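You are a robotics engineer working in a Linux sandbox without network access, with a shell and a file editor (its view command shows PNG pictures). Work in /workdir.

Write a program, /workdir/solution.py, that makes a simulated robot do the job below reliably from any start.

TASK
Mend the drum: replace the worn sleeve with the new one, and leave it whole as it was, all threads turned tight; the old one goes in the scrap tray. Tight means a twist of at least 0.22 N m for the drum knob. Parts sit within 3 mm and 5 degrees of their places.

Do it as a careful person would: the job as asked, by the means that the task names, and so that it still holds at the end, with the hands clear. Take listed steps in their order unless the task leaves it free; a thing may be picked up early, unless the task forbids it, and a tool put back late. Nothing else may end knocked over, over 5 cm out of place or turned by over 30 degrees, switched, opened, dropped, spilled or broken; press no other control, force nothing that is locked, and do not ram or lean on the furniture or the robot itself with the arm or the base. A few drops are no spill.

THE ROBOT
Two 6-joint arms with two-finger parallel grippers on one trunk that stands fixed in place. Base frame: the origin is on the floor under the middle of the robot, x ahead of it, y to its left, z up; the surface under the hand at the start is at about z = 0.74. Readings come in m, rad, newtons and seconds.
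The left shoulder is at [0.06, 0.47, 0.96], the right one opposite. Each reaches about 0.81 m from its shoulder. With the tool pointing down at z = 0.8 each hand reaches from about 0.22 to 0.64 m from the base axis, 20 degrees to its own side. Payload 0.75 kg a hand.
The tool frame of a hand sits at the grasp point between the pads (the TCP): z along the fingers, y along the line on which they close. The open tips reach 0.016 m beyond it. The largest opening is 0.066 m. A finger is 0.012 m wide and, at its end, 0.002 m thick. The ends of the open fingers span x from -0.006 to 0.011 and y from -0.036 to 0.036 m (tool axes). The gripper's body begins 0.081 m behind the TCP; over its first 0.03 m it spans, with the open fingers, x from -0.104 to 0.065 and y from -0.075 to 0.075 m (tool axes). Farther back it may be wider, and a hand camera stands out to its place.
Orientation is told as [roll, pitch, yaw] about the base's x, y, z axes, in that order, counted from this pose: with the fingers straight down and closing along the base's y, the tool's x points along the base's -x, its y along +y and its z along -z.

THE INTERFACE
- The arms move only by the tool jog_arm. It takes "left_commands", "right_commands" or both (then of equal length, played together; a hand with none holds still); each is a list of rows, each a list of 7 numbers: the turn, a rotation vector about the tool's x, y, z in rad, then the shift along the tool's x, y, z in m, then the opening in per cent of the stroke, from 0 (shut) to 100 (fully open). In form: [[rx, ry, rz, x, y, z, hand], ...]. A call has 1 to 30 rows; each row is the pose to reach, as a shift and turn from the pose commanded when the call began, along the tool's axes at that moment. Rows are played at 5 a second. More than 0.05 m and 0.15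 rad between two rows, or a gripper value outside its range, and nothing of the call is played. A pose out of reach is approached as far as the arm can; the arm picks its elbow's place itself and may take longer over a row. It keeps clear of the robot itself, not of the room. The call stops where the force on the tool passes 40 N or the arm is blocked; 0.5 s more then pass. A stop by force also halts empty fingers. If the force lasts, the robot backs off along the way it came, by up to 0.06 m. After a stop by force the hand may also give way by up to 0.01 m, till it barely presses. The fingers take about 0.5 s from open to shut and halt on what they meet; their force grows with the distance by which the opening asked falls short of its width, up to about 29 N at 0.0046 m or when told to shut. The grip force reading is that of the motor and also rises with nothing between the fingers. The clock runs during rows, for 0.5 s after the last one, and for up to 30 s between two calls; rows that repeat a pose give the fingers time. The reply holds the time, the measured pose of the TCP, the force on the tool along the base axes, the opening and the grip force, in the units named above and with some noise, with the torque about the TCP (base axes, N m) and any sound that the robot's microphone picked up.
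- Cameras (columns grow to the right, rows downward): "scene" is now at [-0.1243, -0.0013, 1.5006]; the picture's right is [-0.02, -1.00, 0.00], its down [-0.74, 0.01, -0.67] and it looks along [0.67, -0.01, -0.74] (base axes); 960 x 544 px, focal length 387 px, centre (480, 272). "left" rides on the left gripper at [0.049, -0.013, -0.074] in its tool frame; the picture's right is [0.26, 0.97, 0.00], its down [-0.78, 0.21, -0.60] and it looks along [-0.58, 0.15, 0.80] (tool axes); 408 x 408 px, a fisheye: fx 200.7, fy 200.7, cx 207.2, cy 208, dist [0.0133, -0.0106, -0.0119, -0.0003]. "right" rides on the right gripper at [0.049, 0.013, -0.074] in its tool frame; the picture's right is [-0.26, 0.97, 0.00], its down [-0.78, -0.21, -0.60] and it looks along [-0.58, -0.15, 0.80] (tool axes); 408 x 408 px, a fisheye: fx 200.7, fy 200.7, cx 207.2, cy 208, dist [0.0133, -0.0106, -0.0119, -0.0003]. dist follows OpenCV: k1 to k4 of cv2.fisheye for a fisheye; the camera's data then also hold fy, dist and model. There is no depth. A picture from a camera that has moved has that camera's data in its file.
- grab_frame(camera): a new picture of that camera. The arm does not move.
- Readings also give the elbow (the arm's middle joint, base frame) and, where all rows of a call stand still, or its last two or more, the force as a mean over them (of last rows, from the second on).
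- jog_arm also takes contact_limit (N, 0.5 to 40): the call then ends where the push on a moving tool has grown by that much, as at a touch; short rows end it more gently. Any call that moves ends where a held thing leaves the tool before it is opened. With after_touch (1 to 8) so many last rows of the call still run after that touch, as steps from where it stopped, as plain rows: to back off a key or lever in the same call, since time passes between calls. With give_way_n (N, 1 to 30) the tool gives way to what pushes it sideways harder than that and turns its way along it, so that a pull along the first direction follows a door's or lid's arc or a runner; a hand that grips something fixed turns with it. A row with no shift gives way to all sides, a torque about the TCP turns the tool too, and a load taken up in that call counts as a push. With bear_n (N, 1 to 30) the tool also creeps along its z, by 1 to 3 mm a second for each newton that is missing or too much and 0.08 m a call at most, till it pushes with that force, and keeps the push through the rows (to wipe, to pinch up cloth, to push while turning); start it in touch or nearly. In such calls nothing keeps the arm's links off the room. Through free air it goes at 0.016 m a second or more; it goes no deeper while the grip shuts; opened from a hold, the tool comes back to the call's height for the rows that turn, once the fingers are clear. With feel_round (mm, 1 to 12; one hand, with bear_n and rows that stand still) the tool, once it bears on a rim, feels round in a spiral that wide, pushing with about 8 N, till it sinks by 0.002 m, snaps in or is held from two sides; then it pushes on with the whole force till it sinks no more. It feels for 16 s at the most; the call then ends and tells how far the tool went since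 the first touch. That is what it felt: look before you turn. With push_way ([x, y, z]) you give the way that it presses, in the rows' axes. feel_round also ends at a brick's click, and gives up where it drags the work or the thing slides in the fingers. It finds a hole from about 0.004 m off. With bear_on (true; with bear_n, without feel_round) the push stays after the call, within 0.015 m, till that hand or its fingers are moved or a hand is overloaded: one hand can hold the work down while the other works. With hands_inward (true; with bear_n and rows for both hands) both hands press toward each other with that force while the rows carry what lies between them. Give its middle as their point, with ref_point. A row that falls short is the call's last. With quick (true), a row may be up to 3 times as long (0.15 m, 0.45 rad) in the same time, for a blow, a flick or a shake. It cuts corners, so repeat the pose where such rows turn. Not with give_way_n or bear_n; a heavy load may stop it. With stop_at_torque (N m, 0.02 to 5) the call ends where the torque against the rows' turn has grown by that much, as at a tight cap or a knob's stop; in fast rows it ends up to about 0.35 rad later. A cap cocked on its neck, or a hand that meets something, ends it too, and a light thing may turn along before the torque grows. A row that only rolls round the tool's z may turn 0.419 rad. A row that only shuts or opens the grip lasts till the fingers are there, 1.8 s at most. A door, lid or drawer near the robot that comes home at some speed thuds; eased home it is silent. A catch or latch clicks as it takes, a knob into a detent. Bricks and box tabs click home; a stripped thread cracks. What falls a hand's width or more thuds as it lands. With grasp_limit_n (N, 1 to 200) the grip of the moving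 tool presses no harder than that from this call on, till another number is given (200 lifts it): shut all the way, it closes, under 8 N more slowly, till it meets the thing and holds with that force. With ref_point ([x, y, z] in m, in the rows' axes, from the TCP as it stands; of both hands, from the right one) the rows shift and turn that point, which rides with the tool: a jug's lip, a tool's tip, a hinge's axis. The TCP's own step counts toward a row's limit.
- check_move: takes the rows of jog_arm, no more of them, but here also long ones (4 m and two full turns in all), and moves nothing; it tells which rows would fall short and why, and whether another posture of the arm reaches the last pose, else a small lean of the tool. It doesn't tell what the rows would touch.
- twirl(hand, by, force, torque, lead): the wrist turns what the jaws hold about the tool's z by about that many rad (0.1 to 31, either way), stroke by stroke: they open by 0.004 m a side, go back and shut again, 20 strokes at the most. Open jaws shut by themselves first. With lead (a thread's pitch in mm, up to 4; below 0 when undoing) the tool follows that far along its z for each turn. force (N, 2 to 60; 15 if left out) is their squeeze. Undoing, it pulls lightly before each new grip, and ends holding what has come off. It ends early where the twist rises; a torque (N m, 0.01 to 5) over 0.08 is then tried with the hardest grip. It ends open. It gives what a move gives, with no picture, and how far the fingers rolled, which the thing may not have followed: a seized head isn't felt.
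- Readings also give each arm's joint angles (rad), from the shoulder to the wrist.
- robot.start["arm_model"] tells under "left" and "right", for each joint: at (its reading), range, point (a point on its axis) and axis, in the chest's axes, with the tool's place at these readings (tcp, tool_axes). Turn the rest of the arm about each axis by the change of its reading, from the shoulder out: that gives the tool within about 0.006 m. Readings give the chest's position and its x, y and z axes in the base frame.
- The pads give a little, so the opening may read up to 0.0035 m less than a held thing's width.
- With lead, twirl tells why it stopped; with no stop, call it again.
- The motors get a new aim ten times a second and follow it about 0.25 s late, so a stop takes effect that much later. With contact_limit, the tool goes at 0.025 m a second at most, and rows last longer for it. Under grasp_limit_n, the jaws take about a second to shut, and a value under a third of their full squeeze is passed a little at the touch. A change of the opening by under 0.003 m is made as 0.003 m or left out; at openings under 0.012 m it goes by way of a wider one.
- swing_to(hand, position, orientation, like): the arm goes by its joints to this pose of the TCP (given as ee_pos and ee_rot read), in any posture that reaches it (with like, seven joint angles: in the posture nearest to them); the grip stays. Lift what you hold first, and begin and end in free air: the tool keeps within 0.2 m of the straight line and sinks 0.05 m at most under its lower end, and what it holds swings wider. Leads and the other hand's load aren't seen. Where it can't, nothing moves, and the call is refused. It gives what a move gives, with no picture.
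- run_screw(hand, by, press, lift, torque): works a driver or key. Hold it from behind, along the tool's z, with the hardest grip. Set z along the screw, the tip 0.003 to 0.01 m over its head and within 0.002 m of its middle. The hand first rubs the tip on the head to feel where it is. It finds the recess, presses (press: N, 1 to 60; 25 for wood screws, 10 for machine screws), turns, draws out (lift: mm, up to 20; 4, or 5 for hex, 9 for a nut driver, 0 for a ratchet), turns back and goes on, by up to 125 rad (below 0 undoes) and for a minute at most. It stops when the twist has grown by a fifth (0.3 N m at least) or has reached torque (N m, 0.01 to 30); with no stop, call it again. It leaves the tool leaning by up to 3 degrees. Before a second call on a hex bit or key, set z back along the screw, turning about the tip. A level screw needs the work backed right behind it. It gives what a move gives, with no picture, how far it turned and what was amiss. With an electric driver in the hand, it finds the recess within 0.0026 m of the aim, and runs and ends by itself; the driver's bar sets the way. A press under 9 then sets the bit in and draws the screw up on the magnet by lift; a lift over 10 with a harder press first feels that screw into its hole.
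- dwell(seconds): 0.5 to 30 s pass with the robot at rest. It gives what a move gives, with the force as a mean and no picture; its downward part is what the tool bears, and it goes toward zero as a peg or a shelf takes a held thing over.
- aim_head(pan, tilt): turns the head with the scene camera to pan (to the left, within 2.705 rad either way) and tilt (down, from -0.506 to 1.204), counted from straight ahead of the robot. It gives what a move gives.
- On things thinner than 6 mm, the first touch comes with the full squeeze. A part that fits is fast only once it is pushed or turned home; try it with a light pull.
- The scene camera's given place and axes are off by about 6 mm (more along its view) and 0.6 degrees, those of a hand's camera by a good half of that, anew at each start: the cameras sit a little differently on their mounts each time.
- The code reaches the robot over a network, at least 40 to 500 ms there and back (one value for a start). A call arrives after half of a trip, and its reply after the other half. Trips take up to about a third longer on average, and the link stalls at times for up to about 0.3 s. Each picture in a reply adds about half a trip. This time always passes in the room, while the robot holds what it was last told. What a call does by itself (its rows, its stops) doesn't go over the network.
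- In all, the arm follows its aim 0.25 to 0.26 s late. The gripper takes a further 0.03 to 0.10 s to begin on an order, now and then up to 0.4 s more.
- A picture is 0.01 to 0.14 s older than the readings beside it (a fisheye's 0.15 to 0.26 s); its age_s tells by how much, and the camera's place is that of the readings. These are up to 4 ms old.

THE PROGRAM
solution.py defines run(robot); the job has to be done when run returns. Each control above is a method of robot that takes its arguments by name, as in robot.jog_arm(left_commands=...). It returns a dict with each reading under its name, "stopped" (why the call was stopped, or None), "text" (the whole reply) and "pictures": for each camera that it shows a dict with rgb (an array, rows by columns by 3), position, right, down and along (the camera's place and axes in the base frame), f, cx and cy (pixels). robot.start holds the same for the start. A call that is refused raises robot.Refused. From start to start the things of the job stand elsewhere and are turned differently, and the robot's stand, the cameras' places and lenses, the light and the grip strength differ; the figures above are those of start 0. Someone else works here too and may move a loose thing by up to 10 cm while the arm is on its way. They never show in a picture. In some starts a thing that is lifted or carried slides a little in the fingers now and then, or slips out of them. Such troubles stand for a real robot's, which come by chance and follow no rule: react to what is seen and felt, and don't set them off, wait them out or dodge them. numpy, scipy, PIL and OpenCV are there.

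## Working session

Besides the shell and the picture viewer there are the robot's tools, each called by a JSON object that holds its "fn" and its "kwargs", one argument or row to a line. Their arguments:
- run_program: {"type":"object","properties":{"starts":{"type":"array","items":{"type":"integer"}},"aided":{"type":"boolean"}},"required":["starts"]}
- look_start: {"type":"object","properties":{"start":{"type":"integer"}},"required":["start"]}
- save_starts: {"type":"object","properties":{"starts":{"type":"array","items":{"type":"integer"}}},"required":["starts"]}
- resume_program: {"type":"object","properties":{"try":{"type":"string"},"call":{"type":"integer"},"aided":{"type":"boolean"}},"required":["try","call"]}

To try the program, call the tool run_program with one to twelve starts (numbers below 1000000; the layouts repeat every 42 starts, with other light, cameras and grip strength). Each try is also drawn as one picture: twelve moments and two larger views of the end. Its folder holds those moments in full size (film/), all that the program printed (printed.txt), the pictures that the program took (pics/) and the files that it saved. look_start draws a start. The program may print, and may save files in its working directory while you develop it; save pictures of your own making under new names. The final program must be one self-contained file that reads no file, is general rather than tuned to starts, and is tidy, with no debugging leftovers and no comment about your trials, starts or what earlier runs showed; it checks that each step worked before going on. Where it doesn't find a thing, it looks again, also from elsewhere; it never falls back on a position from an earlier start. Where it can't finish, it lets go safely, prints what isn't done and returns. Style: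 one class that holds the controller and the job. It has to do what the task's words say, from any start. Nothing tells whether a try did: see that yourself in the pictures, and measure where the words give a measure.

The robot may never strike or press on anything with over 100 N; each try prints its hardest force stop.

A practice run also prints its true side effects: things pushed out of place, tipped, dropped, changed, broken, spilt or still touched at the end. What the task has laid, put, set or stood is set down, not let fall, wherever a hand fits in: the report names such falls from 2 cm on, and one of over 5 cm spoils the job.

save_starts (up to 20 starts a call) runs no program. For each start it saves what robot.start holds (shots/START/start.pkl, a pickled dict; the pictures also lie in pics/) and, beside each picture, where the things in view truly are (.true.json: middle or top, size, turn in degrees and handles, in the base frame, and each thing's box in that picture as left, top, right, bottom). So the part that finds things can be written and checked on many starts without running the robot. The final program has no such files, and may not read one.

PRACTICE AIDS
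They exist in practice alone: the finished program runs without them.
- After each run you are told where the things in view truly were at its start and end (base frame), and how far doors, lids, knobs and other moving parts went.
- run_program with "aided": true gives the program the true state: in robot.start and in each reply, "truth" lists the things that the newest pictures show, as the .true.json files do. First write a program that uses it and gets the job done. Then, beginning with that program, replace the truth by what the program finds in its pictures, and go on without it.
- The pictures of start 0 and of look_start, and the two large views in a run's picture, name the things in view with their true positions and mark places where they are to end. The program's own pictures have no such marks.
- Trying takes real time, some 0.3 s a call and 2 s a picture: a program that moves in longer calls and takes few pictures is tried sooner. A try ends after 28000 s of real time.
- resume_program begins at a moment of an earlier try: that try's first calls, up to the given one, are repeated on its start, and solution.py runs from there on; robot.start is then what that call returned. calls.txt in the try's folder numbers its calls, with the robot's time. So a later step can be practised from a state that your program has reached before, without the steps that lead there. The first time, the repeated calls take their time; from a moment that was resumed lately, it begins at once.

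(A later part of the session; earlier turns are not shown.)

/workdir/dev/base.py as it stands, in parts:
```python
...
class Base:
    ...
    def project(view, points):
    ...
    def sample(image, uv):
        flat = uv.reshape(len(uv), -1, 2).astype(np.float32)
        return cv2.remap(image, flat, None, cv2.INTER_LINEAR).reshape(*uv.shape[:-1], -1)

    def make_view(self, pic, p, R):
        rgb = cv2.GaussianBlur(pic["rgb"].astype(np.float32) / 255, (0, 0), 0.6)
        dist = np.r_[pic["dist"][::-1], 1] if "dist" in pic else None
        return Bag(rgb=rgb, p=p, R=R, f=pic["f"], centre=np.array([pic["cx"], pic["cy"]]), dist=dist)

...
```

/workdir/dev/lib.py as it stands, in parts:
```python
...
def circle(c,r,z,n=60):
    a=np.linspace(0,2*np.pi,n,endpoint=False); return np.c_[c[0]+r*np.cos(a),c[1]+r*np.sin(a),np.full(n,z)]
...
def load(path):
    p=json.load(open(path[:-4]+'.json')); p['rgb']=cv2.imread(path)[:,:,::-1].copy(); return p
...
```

```bash
cd /workdir && cat dev/exp0.py && cat /tmp/e.py && cat dev/lib.py dev/mont.py
```

```text
import pickle
np.set_printoptions(suppress=True,linewidth=200)
class X(Base):
    def __init__(s,robot):
        super().__init__(robot); s.log=[]; s.T={}; s.truth(robot.start)
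        m=s.T['sanding drum parts board']; s.mat=np.array([*m['centre'][:2],np.radians(m['yaw']+90)])
    def truth(s,r):
        for t in r.get('truth',[]):
            if 'centre' in t: s.T[t['name']]=t
    def where(s,*names):
        s.truth(s.robot.grab_frame(camera='scene'))
        print('   TRUTH',*[f"{n[-6:]} {s.T[n]['centre']} {s.T[n].get('yaw')} {s.T[n].get('tilt')};" for n in names])
    def see(s,arm,tag=''):
        v=s.look(arm); s.log.append(dict(tag=tag,pic=v.pic,p=v.p,R=v.R,pose=s.pose(arm),mount=arm.mount,T=dict(s.T),width=arm.width))
        tag and print('  look',len(s.log)-1,tag); pickle.dump(s.log,open('log.pkl','wb')); return v
    def say(s,arm,tag):
        p,R=s.pose(arm); r=s.reply; n=arm.name
        extra=[l for l in r['text'].split('\n') if not l.startswith(('left','right','chest','head','time','stops so'))]
        print(tag,(p*1e3).round(1),'tilt',np.degrees(R[:2,2]).round(1),'yaw',round(np.degrees(np.arctan2(-R[1,0],-R[0,0])),1),'w',arm.width,r[n+'_grasp_force'],'Fz',r[n+'_wrist_force'][2],'Tz',r[n+'_torque'][2],extra or '')
    def roll(s,arm,angle,step=0.4,**o):
        n=int(abs(angle)/step)+1
        r=s.take(s.robot.jog_arm(**{arm.name+'_commands':[[0,0,-angle*(i+1)/n,0,0,0,arm.opening] for i in range(n)]},**o))
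        if r['stopped']: arm.aim=arm.q-s.slack(arm,arm.q)[0]
        else: arm.aim=arm.aim+np.eye(6)[5]*angle*(1 if arm.name=='left' else -1)
def run(robot):
    s=X(robot); L=s.arms['left']; Rr=s.arms['right']
    s.calibrate_mount(L); s.see(L)
    s.move(Rr,[0.35,-0.4,1.08],s.upright(0))
    k=np.array(s.T['drum knob']['centre']); ky=np.radians(s.T['drum knob']['yaw'])
    b=s.bearing(L,k); y0=b-2.1; yaw=y0+(ky-y0+np.pi/6)%(np.pi/3)-np.pi/6; R=s.upright(yaw)
    at=lambda z,c=k:np.array([c[0],c[1],z])
    s.move(L,at(.98),s.upright(b)); s.see(L)
    s.move(L,at(.95),R); s.see(L)
    s.settle(L,at(.92),R); s.see(L)
    for i in range(14):
        k[:]=s.T['drum knob']['centre']; ky=np.radians(s.T['drum knob']['yaw']); R=s.upright(y0+(ky-y0+np.pi/6)%(np.pi/3)-np.pi/6)
        s.settle(L,at(k[2]+.011),R)
        s.grip(L,0); s.say(L,'grip')
        p,R1=s.pose(L); s.move(L,p-UP*(.008 if i==0 else .002),R1,step=.004,free=False)
        if i==0:
            s.say(L,'pressed')
            for j in range(4): s.roll(L,0.1,0.05); s.say(L,'crack')
            s.where('drum knob','drum setting post'); s.roll(L,3.79)
        else: s.roll(L,4.19)
        s.say(L,'rolled')
        if i>=3:
            p,R1=s.pose(L); s.move(L,p+UP*.005,R1,step=.004,free=False); s.say(L,'pulled')
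            if s.pose(L)[0][2]>p[2]+.0025: s.where('drum knob','drum setting post'); break
            s.move(L,p-UP*.001,R1,free=False)
        s.grip(L,.058); s.roll(L,-4.19); s.see(L); s.where('drum knob','drum setting post')
    else: return
    s.see(L,'off'); s.move(L,at(.93),s.pose(L)[1],step=.01); s.see(L,'knob up'); s.roll(L,-L.q[5]); s.see(L,'knob up')
    spots={'drum knob':(.29,.24),'thick alloy flange':(.39,.24),'blue fine sleeve':(.35,.34),'worn sleeve':(.49,.15)}
    def lay(n,z):
        c=spots[n]; R=s.upright(s.bearing(L,c)); s.move(L,at(.94,c),R); s.move(L,at(z+.03,c),R); s.see(L,'over mat'); s.move(L,at(z-.004,c),R,step=.006,free=False); s.say(L,'down'); s.where(n)
        s.grip(L,.066); s.move(L,at(z+.05,c),R,step=.01); s.see(L,n); s.move(L,at(.95,c),R); s.where(n)
    lay('drum knob',.772)
    R=s.upright(b)
    for n,z,z0 in(('thick alloy flange',.875,.859),('blue fine sleeve',.850,.82),('worn sleeve',.813,.782)):
        k[:]=s.T[n]['centre']
        s.move(L,at(.95),R); s.settle(L,at(.91),R); s.see(L,'before '+n); s.move(L,at(z),R,step=.01); s.settle(L,at(z),R); s.say(L,'at'); s.grip(L,0,grasp_limit_n=15); s.say(L,'grip'); s.see(L,'gripped')
        s.move(L,at(z+.03),R,step=.006,free=False); s.say(L,'lift'); s.move(L,at(.93),R,step=.01,free=False); s.say(L,'lift'); s.see(L,'lifted'); s.where(n,'drum setting post')
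        lay(n,z-z0+.75)
    s.move(L,at(.95),R); s.see(L,'bare'); s.settle(L,at(.91),R); s.see(L,'bare'); s.where(*s.T)
    print([(n,t.get('size')) for n,t in s.T.items()])
import cv2,json,pickle,numpy as np
from scipy.spatial.transform import Rotation as Rot
def camR(p):
    R=np.array([p['right'],p['down'],p['along']],float).T
    u,_,v=np.linalg.svd(R); return u@v
def proj_c(p,X):
    X=np.atleast_2d(X)
    if 'dist' in p:
        r=np.hypot(X[:,0],X[:,1])+1e-12; th=np.arctan2(r,X[:,2]); k=p['dist']
        d=th*(1+k[0]*th**2+k[1]*th**4+k[2]*th**6+k[3]*th**8)
        return np.c_[p['cx']+p['f']*d*X[:,0]/r,p['cy']+p['fy']*d*X[:,1]/r]
    return np.c_[p['cx']+p['f']*X[:,0]/X[:,2],p['cy']+p['f']*X[:,1]/X[:,2]]
def proj(p,P):
    return proj_c(p,(np.atleast_2d(P)-np.array(p['position']))@camR(p))
def truth(s):
    T={}
    for c in ['left','right','scene']:
        for t in json.load(open(f'/workdir/shots/{s}/pics/000_{c}.true.json'))['things']:
            if 'centre' in t and (t['name'] not in T or 'size' in t): T[t['name']]=t
    return T
def start(s): return pickle.load(open(f'/workdir/shots/{s}/start.pkl','rb'))
def circle(c,r,z,n=60):
    a=np.linspace(0,2*np.pi,n,endpoint=False); return np.c_[c[0]+r*np.cos(a),c[1]+r*np.sin(a),np.full(n,z)]
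def rect(t,z,n=20):
    a=np.radians(t['yaw']); u=np.array([np.cos(a),np.sin(a)]); v=np.array([-u[1],u[0]])
    c=np.array(t['centre'][:2]); h=np.array(t['size'][:2])/2
    C=[c+i*h[0]*u+j*h[1]*v for i,j in[(1,1),(1,-1),(-1,-1),(-1,1),(1,1)]]
    P=np.vstack([np.linspace(C[i],C[i+1],n) for i in range(4)]); return np.c_[P,np.full(len(P),z)]
def load(path):
    p=json.load(open(path[:-4]+'.json')); p['rgb']=cv2.imread(path)[:,:,::-1].copy(); return p
def big(p,k=2): return cv2.resize(p['rgb'][:,:,::-1],None,fx=k,fy=k,interpolation=cv2.INTER_CUBIC)
def dots(im,uv,k=2,col=(0,255,255),r=1):
    for u,v in uv:
        if abs(u)<5000 and abs(v)<5000: cv2.circle(im,(int(round((u+.5)*k-.5)),int(round((v+.5)*k-.5))),r,col,-1)
import sys,cv2,numpy as np,pickle
# mont.py dir cols scale n1 n2 ...   (indices in log.pkl)
d=sys.argv[1];cols=int(sys.argv[2]);k=float(sys.argv[3]);ims=[]
L=pickle.load(open(d+'/log.pkl','rb'))
for n in sys.argv[4:]:
    im=L[int(n)]['pic']['rgb'][:,:,::-1]
    if k>=2: im=im[40:290,90:330]
    im=cv2.resize(im,None,fx=k,fy=k,interpolation=cv2.INTER_CUBIC); cv2.putText(im,n+' '+L[int(n)]['tag'],(5,25),0,0.8,(0,255,255),2); ims.append(im)
while len(ims)%cols: ims.append(ims[0]*0)
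cv2.imwrite('/workdir/v/z.png',np.vstack([np.hstack(ims[i:i+cols]) for i in range(0,len(ims),cols)]))
```

```bash
cd /workdir && python dev/mont.py runs/008_start0 4 1 3 4 13 17 18 20 22 23 25 27 28 30 32 33 34 0 && cat runs/008_start0/printed.txt | tail -60; ls /tmp/*.py
```

```text
   TRUTH m knob [0.352, 0.093, 0.888] 6.0 0; g post [0.352, 0.093, 0.816] -108.0 0;
grip [352.3  92.9 899.3] tilt [0.1 0.2] yaw -174.0 w 0.0353 28.9 Fz -5.7 Tz -0.05 
rolled [351.4  92.4 899.8] tilt [0.2 0.1] yaw 65.1 w 0.0353 29.3 Fz 14.7 Tz -0.1 
pulled [351.   92.4 899.9] tilt [0.1 0.1] yaw 65.5 w 0.0353 28.9 Fz -18.0 Tz 0.04 
   TRUTH m knob [0.352, 0.093, 0.889] -115.0 0; g post [0.352, 0.093, 0.816] -108.0 0;
grip [352.5  93.2 901.4] tilt [ 0.1 -0.3] yaw -174.8 w 0.0353 28.8 Fz -1.9 Tz 0.08 
rolled [351.1  91.8 900.8] tilt [-0.  -0.6] yaw 64.1 w 0.0353 28.9 Fz 8.2 Tz -0.01 
pulled [351.   92.1 904.9] tilt [-0.1 -0.7] yaw 64.5 w 0.0353 29.1 Fz -10.2 Tz 0.02 
   TRUTH m knob [0.352, 0.093, 0.893] 125.0 0; g post [0.352, 0.093, 0.816] -108.0 0;
  look 13 off
  look 14 knob up
  look 15 knob up
  look 16 over mat
down [291.  239.5 772.3] tilt [ 0.2 -0.3] yaw -44.9 w 0.0353 29.2 Fz 20.9 Tz 0.01 
   TRUTH m knob [0.292, 0.24, 0.761] 15.0 0;
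  look 17 drum knob
   TRUTH m knob [0.292, 0.24, 0.761] 15.0 0;
  look 18 before thick alloy flange
at [351.6  93.4 875.7] tilt [0.2 0. ] yaw -52.2 w 0.0661 0.1 Fz -2.2 Tz 0.06 
grip [351.2  93.3 875.7] tilt [ 0.3 -0.1] yaw -52.6 w 0.0528 13.3 Fz 0.1 Tz -0.03 
  look 19 gripped
lift [351.3  93.6 904.6] tilt [-0.   0.1] yaw -52.2 w 0.0525 12.6 Fz -10.8 Tz -0.02 
lift [351.3  93.5 929.6] tilt [0.  0.1] yaw -51.9 w 0.0525 12.3 Fz -10.6 Tz -0.04 
  look 20 lifted
   TRUTH flange [0.353, 0.094, 0.918] -105.0 0; g post [0.352, 0.093, 0.816] -108.0 0;
  look 21 over mat
down [390.4 239.8 768. ] tilt [0.1 0.1] yaw -35.8 w 0.0525 12.9 Fz 20.3 Tz -0.07 
   TRUTH flange [0.391, 0.24, 0.756] -89.0 0;
  look 22 thick alloy flange
   TRUTH flange [0.392, 0.239, 0.755] -89.0 0;
  look 23 before blue fine sleeve
at [352.5  91.5 850.7] tilt [-0.  -0.2] yaw -51.8 w 0.0655 0.0 Fz 6.5 Tz -0.06 
grip [352.2  91.8 847.3] tilt [-0.1 -0.2] yaw -51.6 w 0.049 14.1 Fz 9.5 Tz 0.04 
  look 24 gripped
lift [351.3  92.5 879.1] tilt [0.1 0.2] yaw -52.1 w 0.0486 13.0 Fz -10.5 Tz -0.01 
lift [352.3  92.1 929.5] tilt [0.  0.1] yaw -52.1 w 0.0486 13.8 Fz -9.6 Tz 0.03 
  look 25 lifted
   TRUTH sleeve [0.353, 0.094, 0.922] -107.0 0; g post [0.352, 0.093, 0.816] -108.0 0;
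  look 26 over mat
down [350.6 340.3 777.2] tilt [-0.1  0. ] yaw -24.6 w 0.0486 13.7 Fz 12.9 Tz 0.07 
   TRUTH sleeve [0.35, 0.34, 0.769] -80.0 0;
  look 27 blue fine sleeve
   TRUTH sleeve [0.35, 0.34, 0.769] -80.0 0;
  look 28 before worn sleeve
at [351.8  93.1 812.2] tilt [-0.1 -0. ] yaw -52.0 w 0.0658 0.1 Fz 1.3 Tz -0.01 
grip [351.3  93.7 812.2] tilt [-0.4  0.2] yaw -51.7 w 0.0486 13.6 Fz 1.1 Tz -0.01 
  look 29 gripped
lift [351.   92.7 842.7] tilt [0.  0.3] yaw -52.3 w 0.0486 13.6 Fz -9.2 Tz 0.06 
lift [352.9  93.9 930.1] tilt [ 0.2 -0.1] yaw -52.2 w 0.0486 13.2 Fz -9.6 Tz 0.0 
  look 30 lifted
   TRUTH sleeve [0.354, 0.094, 0.919] -107.0 0; g post [0.352, 0.093, 0.816] -108.0 0;
  look 31 over mat
down [491.2 150.9 780.8] tilt [-0.2  0. ] yaw -36.6 w 0.049 13.8 Fz 10.4 Tz 0.06 
   TRUTH sleeve [0.491, 0.151, 0.769] -91.0 0;
  look 32 worn sleeve
   TRUTH sleeve [0.491, 0.151, 0.769] -91.0 0;
  look 33 bare
  look 34 bare
   TRUTH g post [0.352, 0.093, 0.816] -108.0 0; flange [0.352, 0.093, 0.779] -108.0 0; sleeve [0.487, 0.281, 0.769] -104.0 0; sleeve [0.35, 0.34, 0.769] -80.0 0; flange [0.392, 0.239, 0.755] -89.0 0; m knob [0.292, 0.24, 0.761] 15.0 0; sleeve [0.491, 0.151, 0.769] -91.0 0; p tray [0.486, -0.165, 0.764] -88.0 0;  board [0.417, 0.082, 0.745] -88.0 0; m core [0.352, 0.093, 0.82] -107.0 0; -shirt [0.762, 0.379, 0.784] None None; eaflet [0.773, -0.096, 0.873] -84.0 0;
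[('drum setting post', [0.124, 0.124, 0.132]), ('wide steel flange', [0.06, 0.06, 0.006]), ('new sleeve', [0.051, 0.051, 0.038]), ('blue fine sleeve', [0.051, 0.051, 0.038]), ('thick alloy flange', [0.054, 0.054, 0.01]), ('drum knob', [0.042, 0.036, 0.023]), ('worn sleeve', [0.051, 0.051, 0.038]), ('scrap tray', [0.12, 0.1, 0.028]), ('sanding drum parts board', [0.68, 0.33, 0.01]), ('rubber drum core', [0.046, 0.046, 0.077]), ('blue work t-shirt', None), ('sanding drum leaflet', [0.42, 0.193, 0.265])]
/tmp/a.py
/tmp/b.py
/tmp/c.py
/tmp/e.py
```

View /workdir/v/z.png

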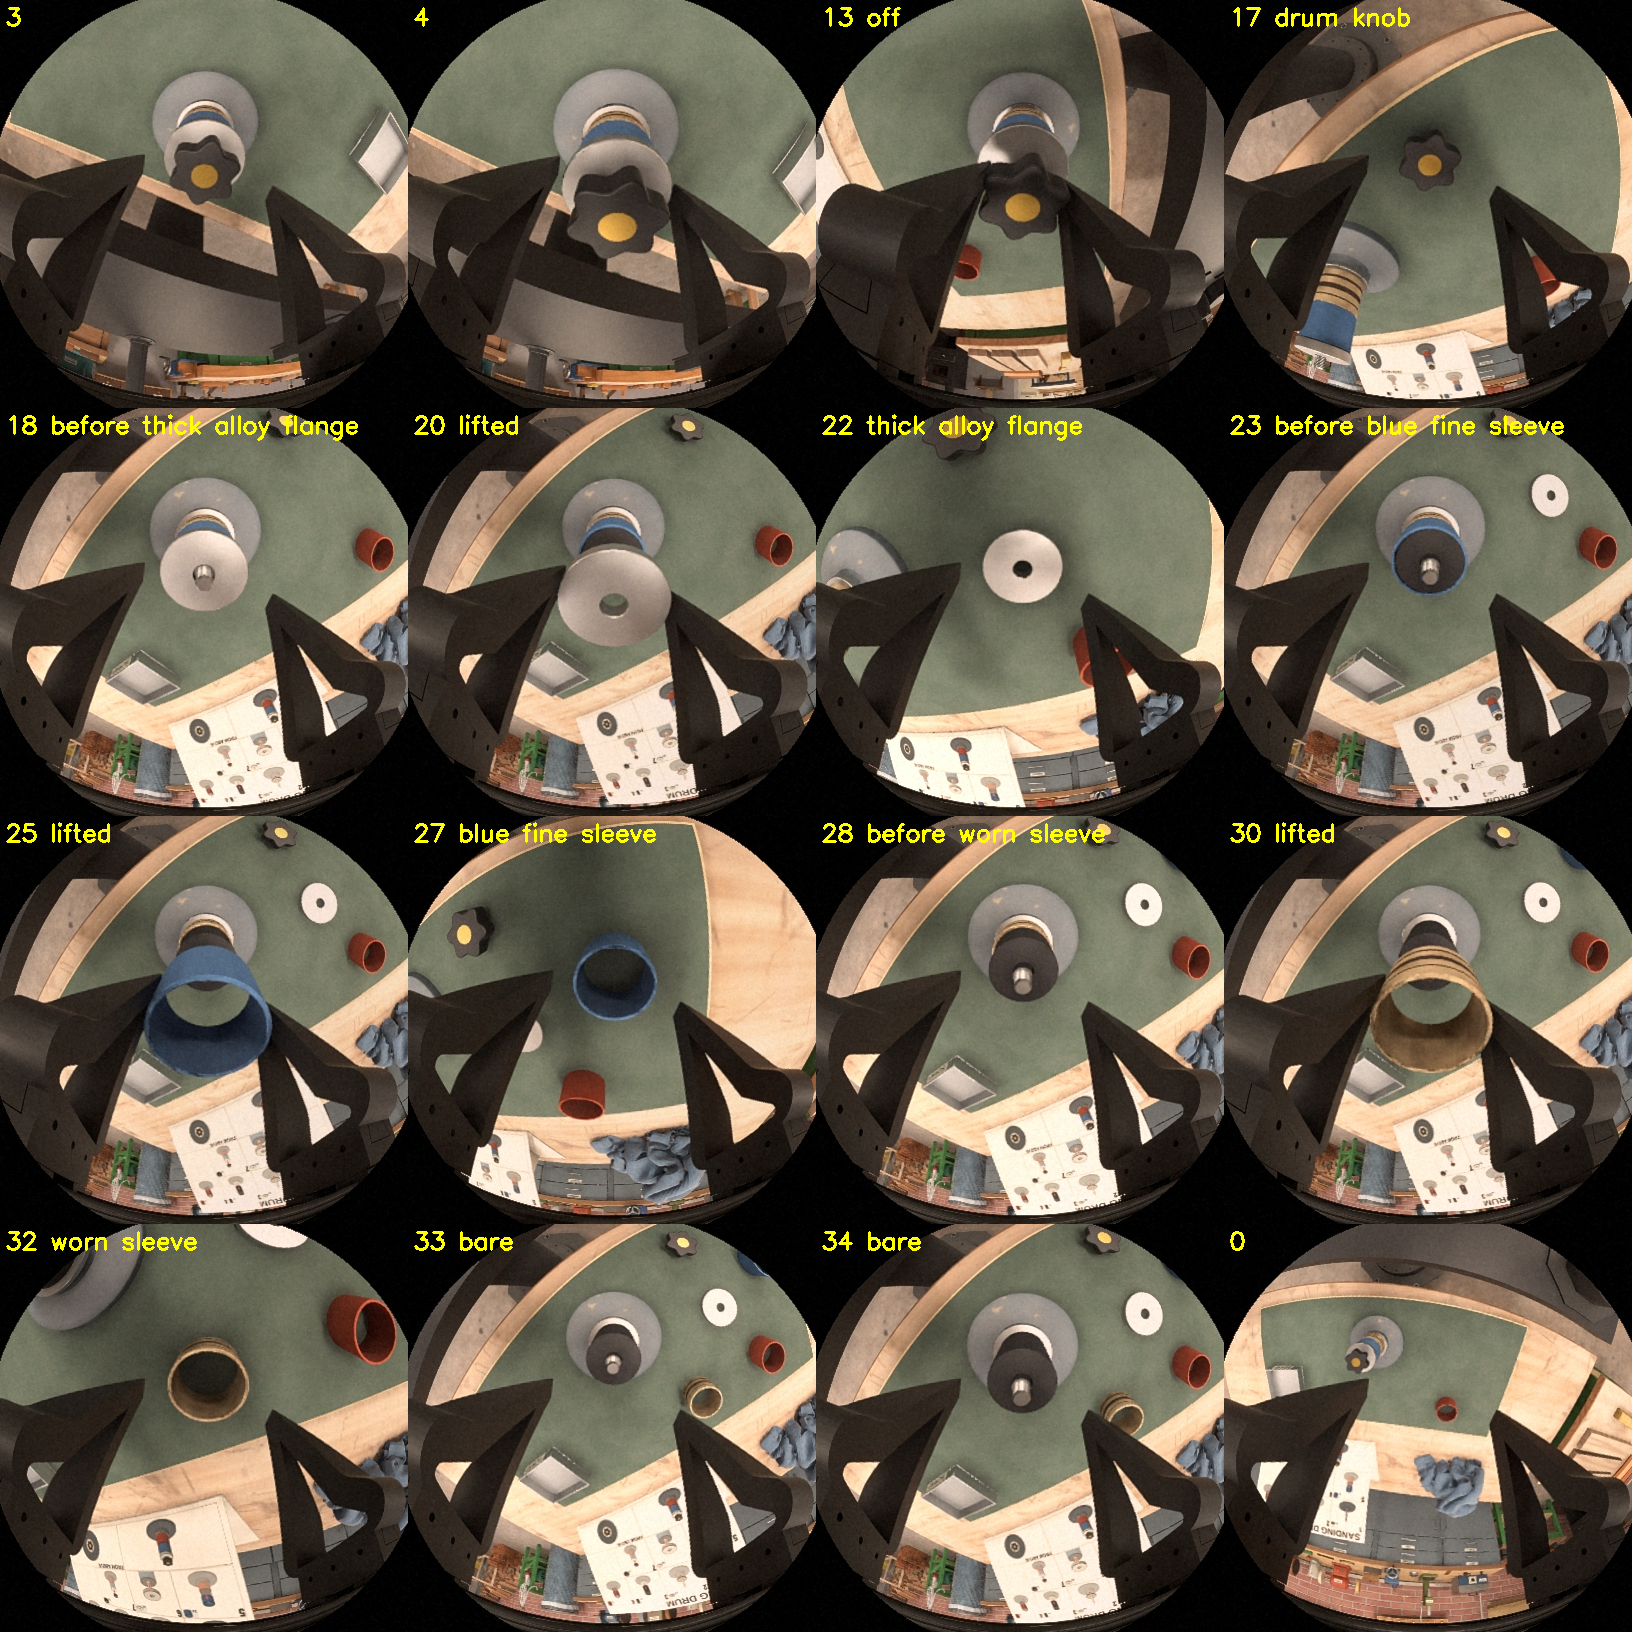

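View /workdir/start0/pics/000_scene.png

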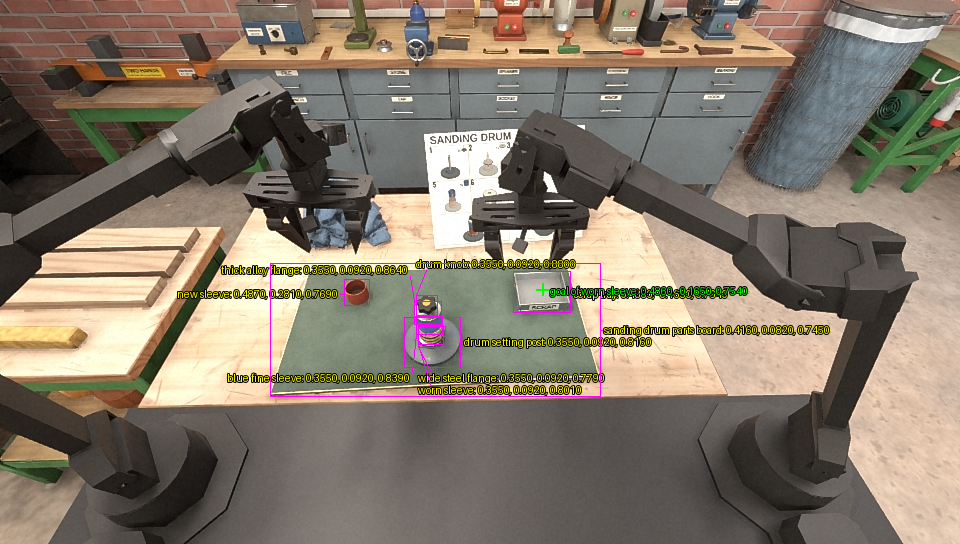

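```bash
cd /workdir && cat > /tmp/k.py <<'E'
import sys; sys.path.insert(0,'dev')
from base import *
import pickle
L=pickle.load(open('runs/008_start0/log.pkl','rb'))
b=Base.__new__(Base)
ims=[]
for i,c in ((3,(.355,.092,.892)),(4,(.353,.0925,.893)),(9,(.352,.093,.898)),(17,(.292,.24,.773))):
    e=L[i]; v=b.make_view(e['pic'],e['p'],e['R'])
    g=np.linspace(-.035,.035,421); X,Y=np.meshgrid(g,g)
    P=np.dstack([X+c[0],Y+c[1],X*0+c[2]])
    im=b.sample(v.rgb,b.project(v,P)); im=(np.clip(im,0,1)**0.6*255).astype(np.uint8)[:,:,::-1].copy()
    for r in (7.6,16,21): cv2.circle(im,(210,210),int(r*6),(0,255,0),1)
    ims.append(im)
top=np.hstack(ims); ims=[]
for i,(x,y) in ((27,(62,115)),(22,(140,35)),(13,(205,195)),(15,(205,195))):
    im=L[i]['pic']['rgb']; s=35 if i>20 else 60
    im=(255*(im[y-s:y+s,x-s:x+s,::-1]/255)**.6).astype(np.uint8); ims.append(cv2.resize(im,(421,421),interpolation=cv2.INTER_CUBIC))
cv2.imwrite('v/z.png',np.vstack([top,np.hstack(ims)]))
E
python /tmp/k.py; head -22 runs/008_start0/printed.txt | cut -c1-200; grep -n "Tz" runs/006_start0/printed.txt | head -12 | cut -c1-200; cat /tmp/c.py | head -40
```

```text
mount [ 0.7 -0.4  1.2 -2.5  1.4 -1. ] 1.0
grip [355.2  93.2 891.2] tilt [-0.1 -0. ] yaw -165.7 w 0.0353 29.7 Fz -0.3 Tz 0.01 
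pressed [355.4  93.2 891.2] tilt [ 0.2 -0.2] yaw -165.7 w 0.0353 29.0 Fz 17.0 Tz -0.01 
crack [355.5  93.3 891. ] tilt [ 0.3 -0.4] yaw -160.5 w 0.0353 29.1 Fz 22.0 Tz -0.12 
crack [355.5  93.4 890.9] tilt [ 0.3 -0.3] yaw -154.6 w 0.0353 28.8 Fz 18.6 Tz -0.08 
crack [355.2  93.2 890.8] tilt [ 0.4 -0.4] yaw -149.1 w 0.0353 28.7 Fz 17.9 Tz -0.12 
crack [355.1  93.3 890.8] tilt [ 0.3 -0.3] yaw -143.4 w 0.0353 28.7 Fz 12.9 Tz -0.05 
   TRUTH m knob [0.355, 0.092, 0.88] -83.0 0; g post [0.355, 0.092, 0.816] -106.0 0;
rolled [353.5  91.3 890.6] tilt [ 0.1 -0.9] yaw 73.7 w 0.0353 29.0 Fz 15.1 Tz 0.01 
   TRUTH m knob [0.356, 0.092, 0.881] 134.0 0; g post [0.356, 0.092, 0.816] -106.0 0;
grip [355.7  92.4 892.5] tilt [0.  0.3] yaw -166.1 w 0.0353 28.8 Fz -8.3 Tz 0.13 
rolled [353.9  90.3 892.7] tilt [ 0.4 -0.2] yaw 72.5 w 0.0353 29.0 Fz 13.4 Tz -0.06 
   TRUTH m knob [0.356, 0.092, 0.882] 12.0 0; g post [0.356, 0.092, 0.816] -106.0 0;
grip [356.7  92.1 893.4] tilt [-0.4  0. ] yaw -167.9 w 0.0353 28.9 Fz -2.9 Tz -0.02 
rolled [354.3  89.8 893.4] tilt [-0.3 -0.4] yaw 71.2 w 0.0353 28.9 Fz 11.4 Tz -0.02 
   TRUTH m knob [0.356, 0.092, 0.883] -109.0 0; g post [0.356, 0.092, 0.816] -106.0 0;
grip [356.2  92.  893.7] tilt [-0.1 -0.3] yaw -168.7 w 0.0353 29.3 Fz 1.8 Tz -0.09 
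rolled [355.4  91.  894. ] tilt [-0.1 -0.7] yaw 70.4 w 0.0353 29.4 Fz 15.7 Tz -0.04 
pulled [355.2  90.9 894. ] tilt [-0.2 -0.6] yaw 70.6 w 0.0353 28.6 Fz -13.3 Tz 0.03 
   TRUTH m knob [0.356, 0.092, 0.884] 130.0 0; g post [0.356, 0.092, 0.816] -105.0 0;
grip [356.1  91.7 893.9] tilt [-0.1  0.1] yaw -170.3 w 0.0353 29.2 Fz -0.1 Tz 0.1 
rolled [355.3  90.6 894.1] tilt [ 0.1 -0.1] yaw 68.6 w 0.0353 29.1 Fz 14.1 Tz -0.06 
import sys; sys.path.insert(0,'/workdir/dev')
from lib import *
import base
np.set_printoptions(suppress=True,linewidth=200,precision=2)
class Rb:
    def __init__(s,d): s.start=d
    def grab_frame(s,camera): return s.start
import io,contextlib
ims=[]
for s in range(40):
    d=start(s);T=truth(s)
    if 'sanding drum parts board' not in T: continue
    B=base.Base(Rb(d));m=T['sanding drum parts board'];B.mat=np.array([*m['centre'][:2],np.radians(m['yaw']+90)])
    for h in('left','right'):
        A=B.arms[h];o=io.StringIO()
        with contextlib.redirect_stdout(o): ok=B.calibrate_mount(A)
        v=B.look(A)
        if not ok or abs(v.fit.x[:3]).max()>.014:
            print(s,h,o.getvalue().strip(),v.fit.x*1e3,v.fit.good.sum()); im=big(v.pic,1); dots(im,B.project(v,B.mat_rim(B.mat)[0]),1); dots(im,v.fit.edges[v.fit.good],1,(0,0,255)); ims.append(im)
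while len(ims)%4: ims.append(ims[0]*0)
cv2.imwrite('/workdir/v/z.png',np.vstack([np.hstack(ims[i:i+4]) for i in range(0,len(ims),4)]))
```

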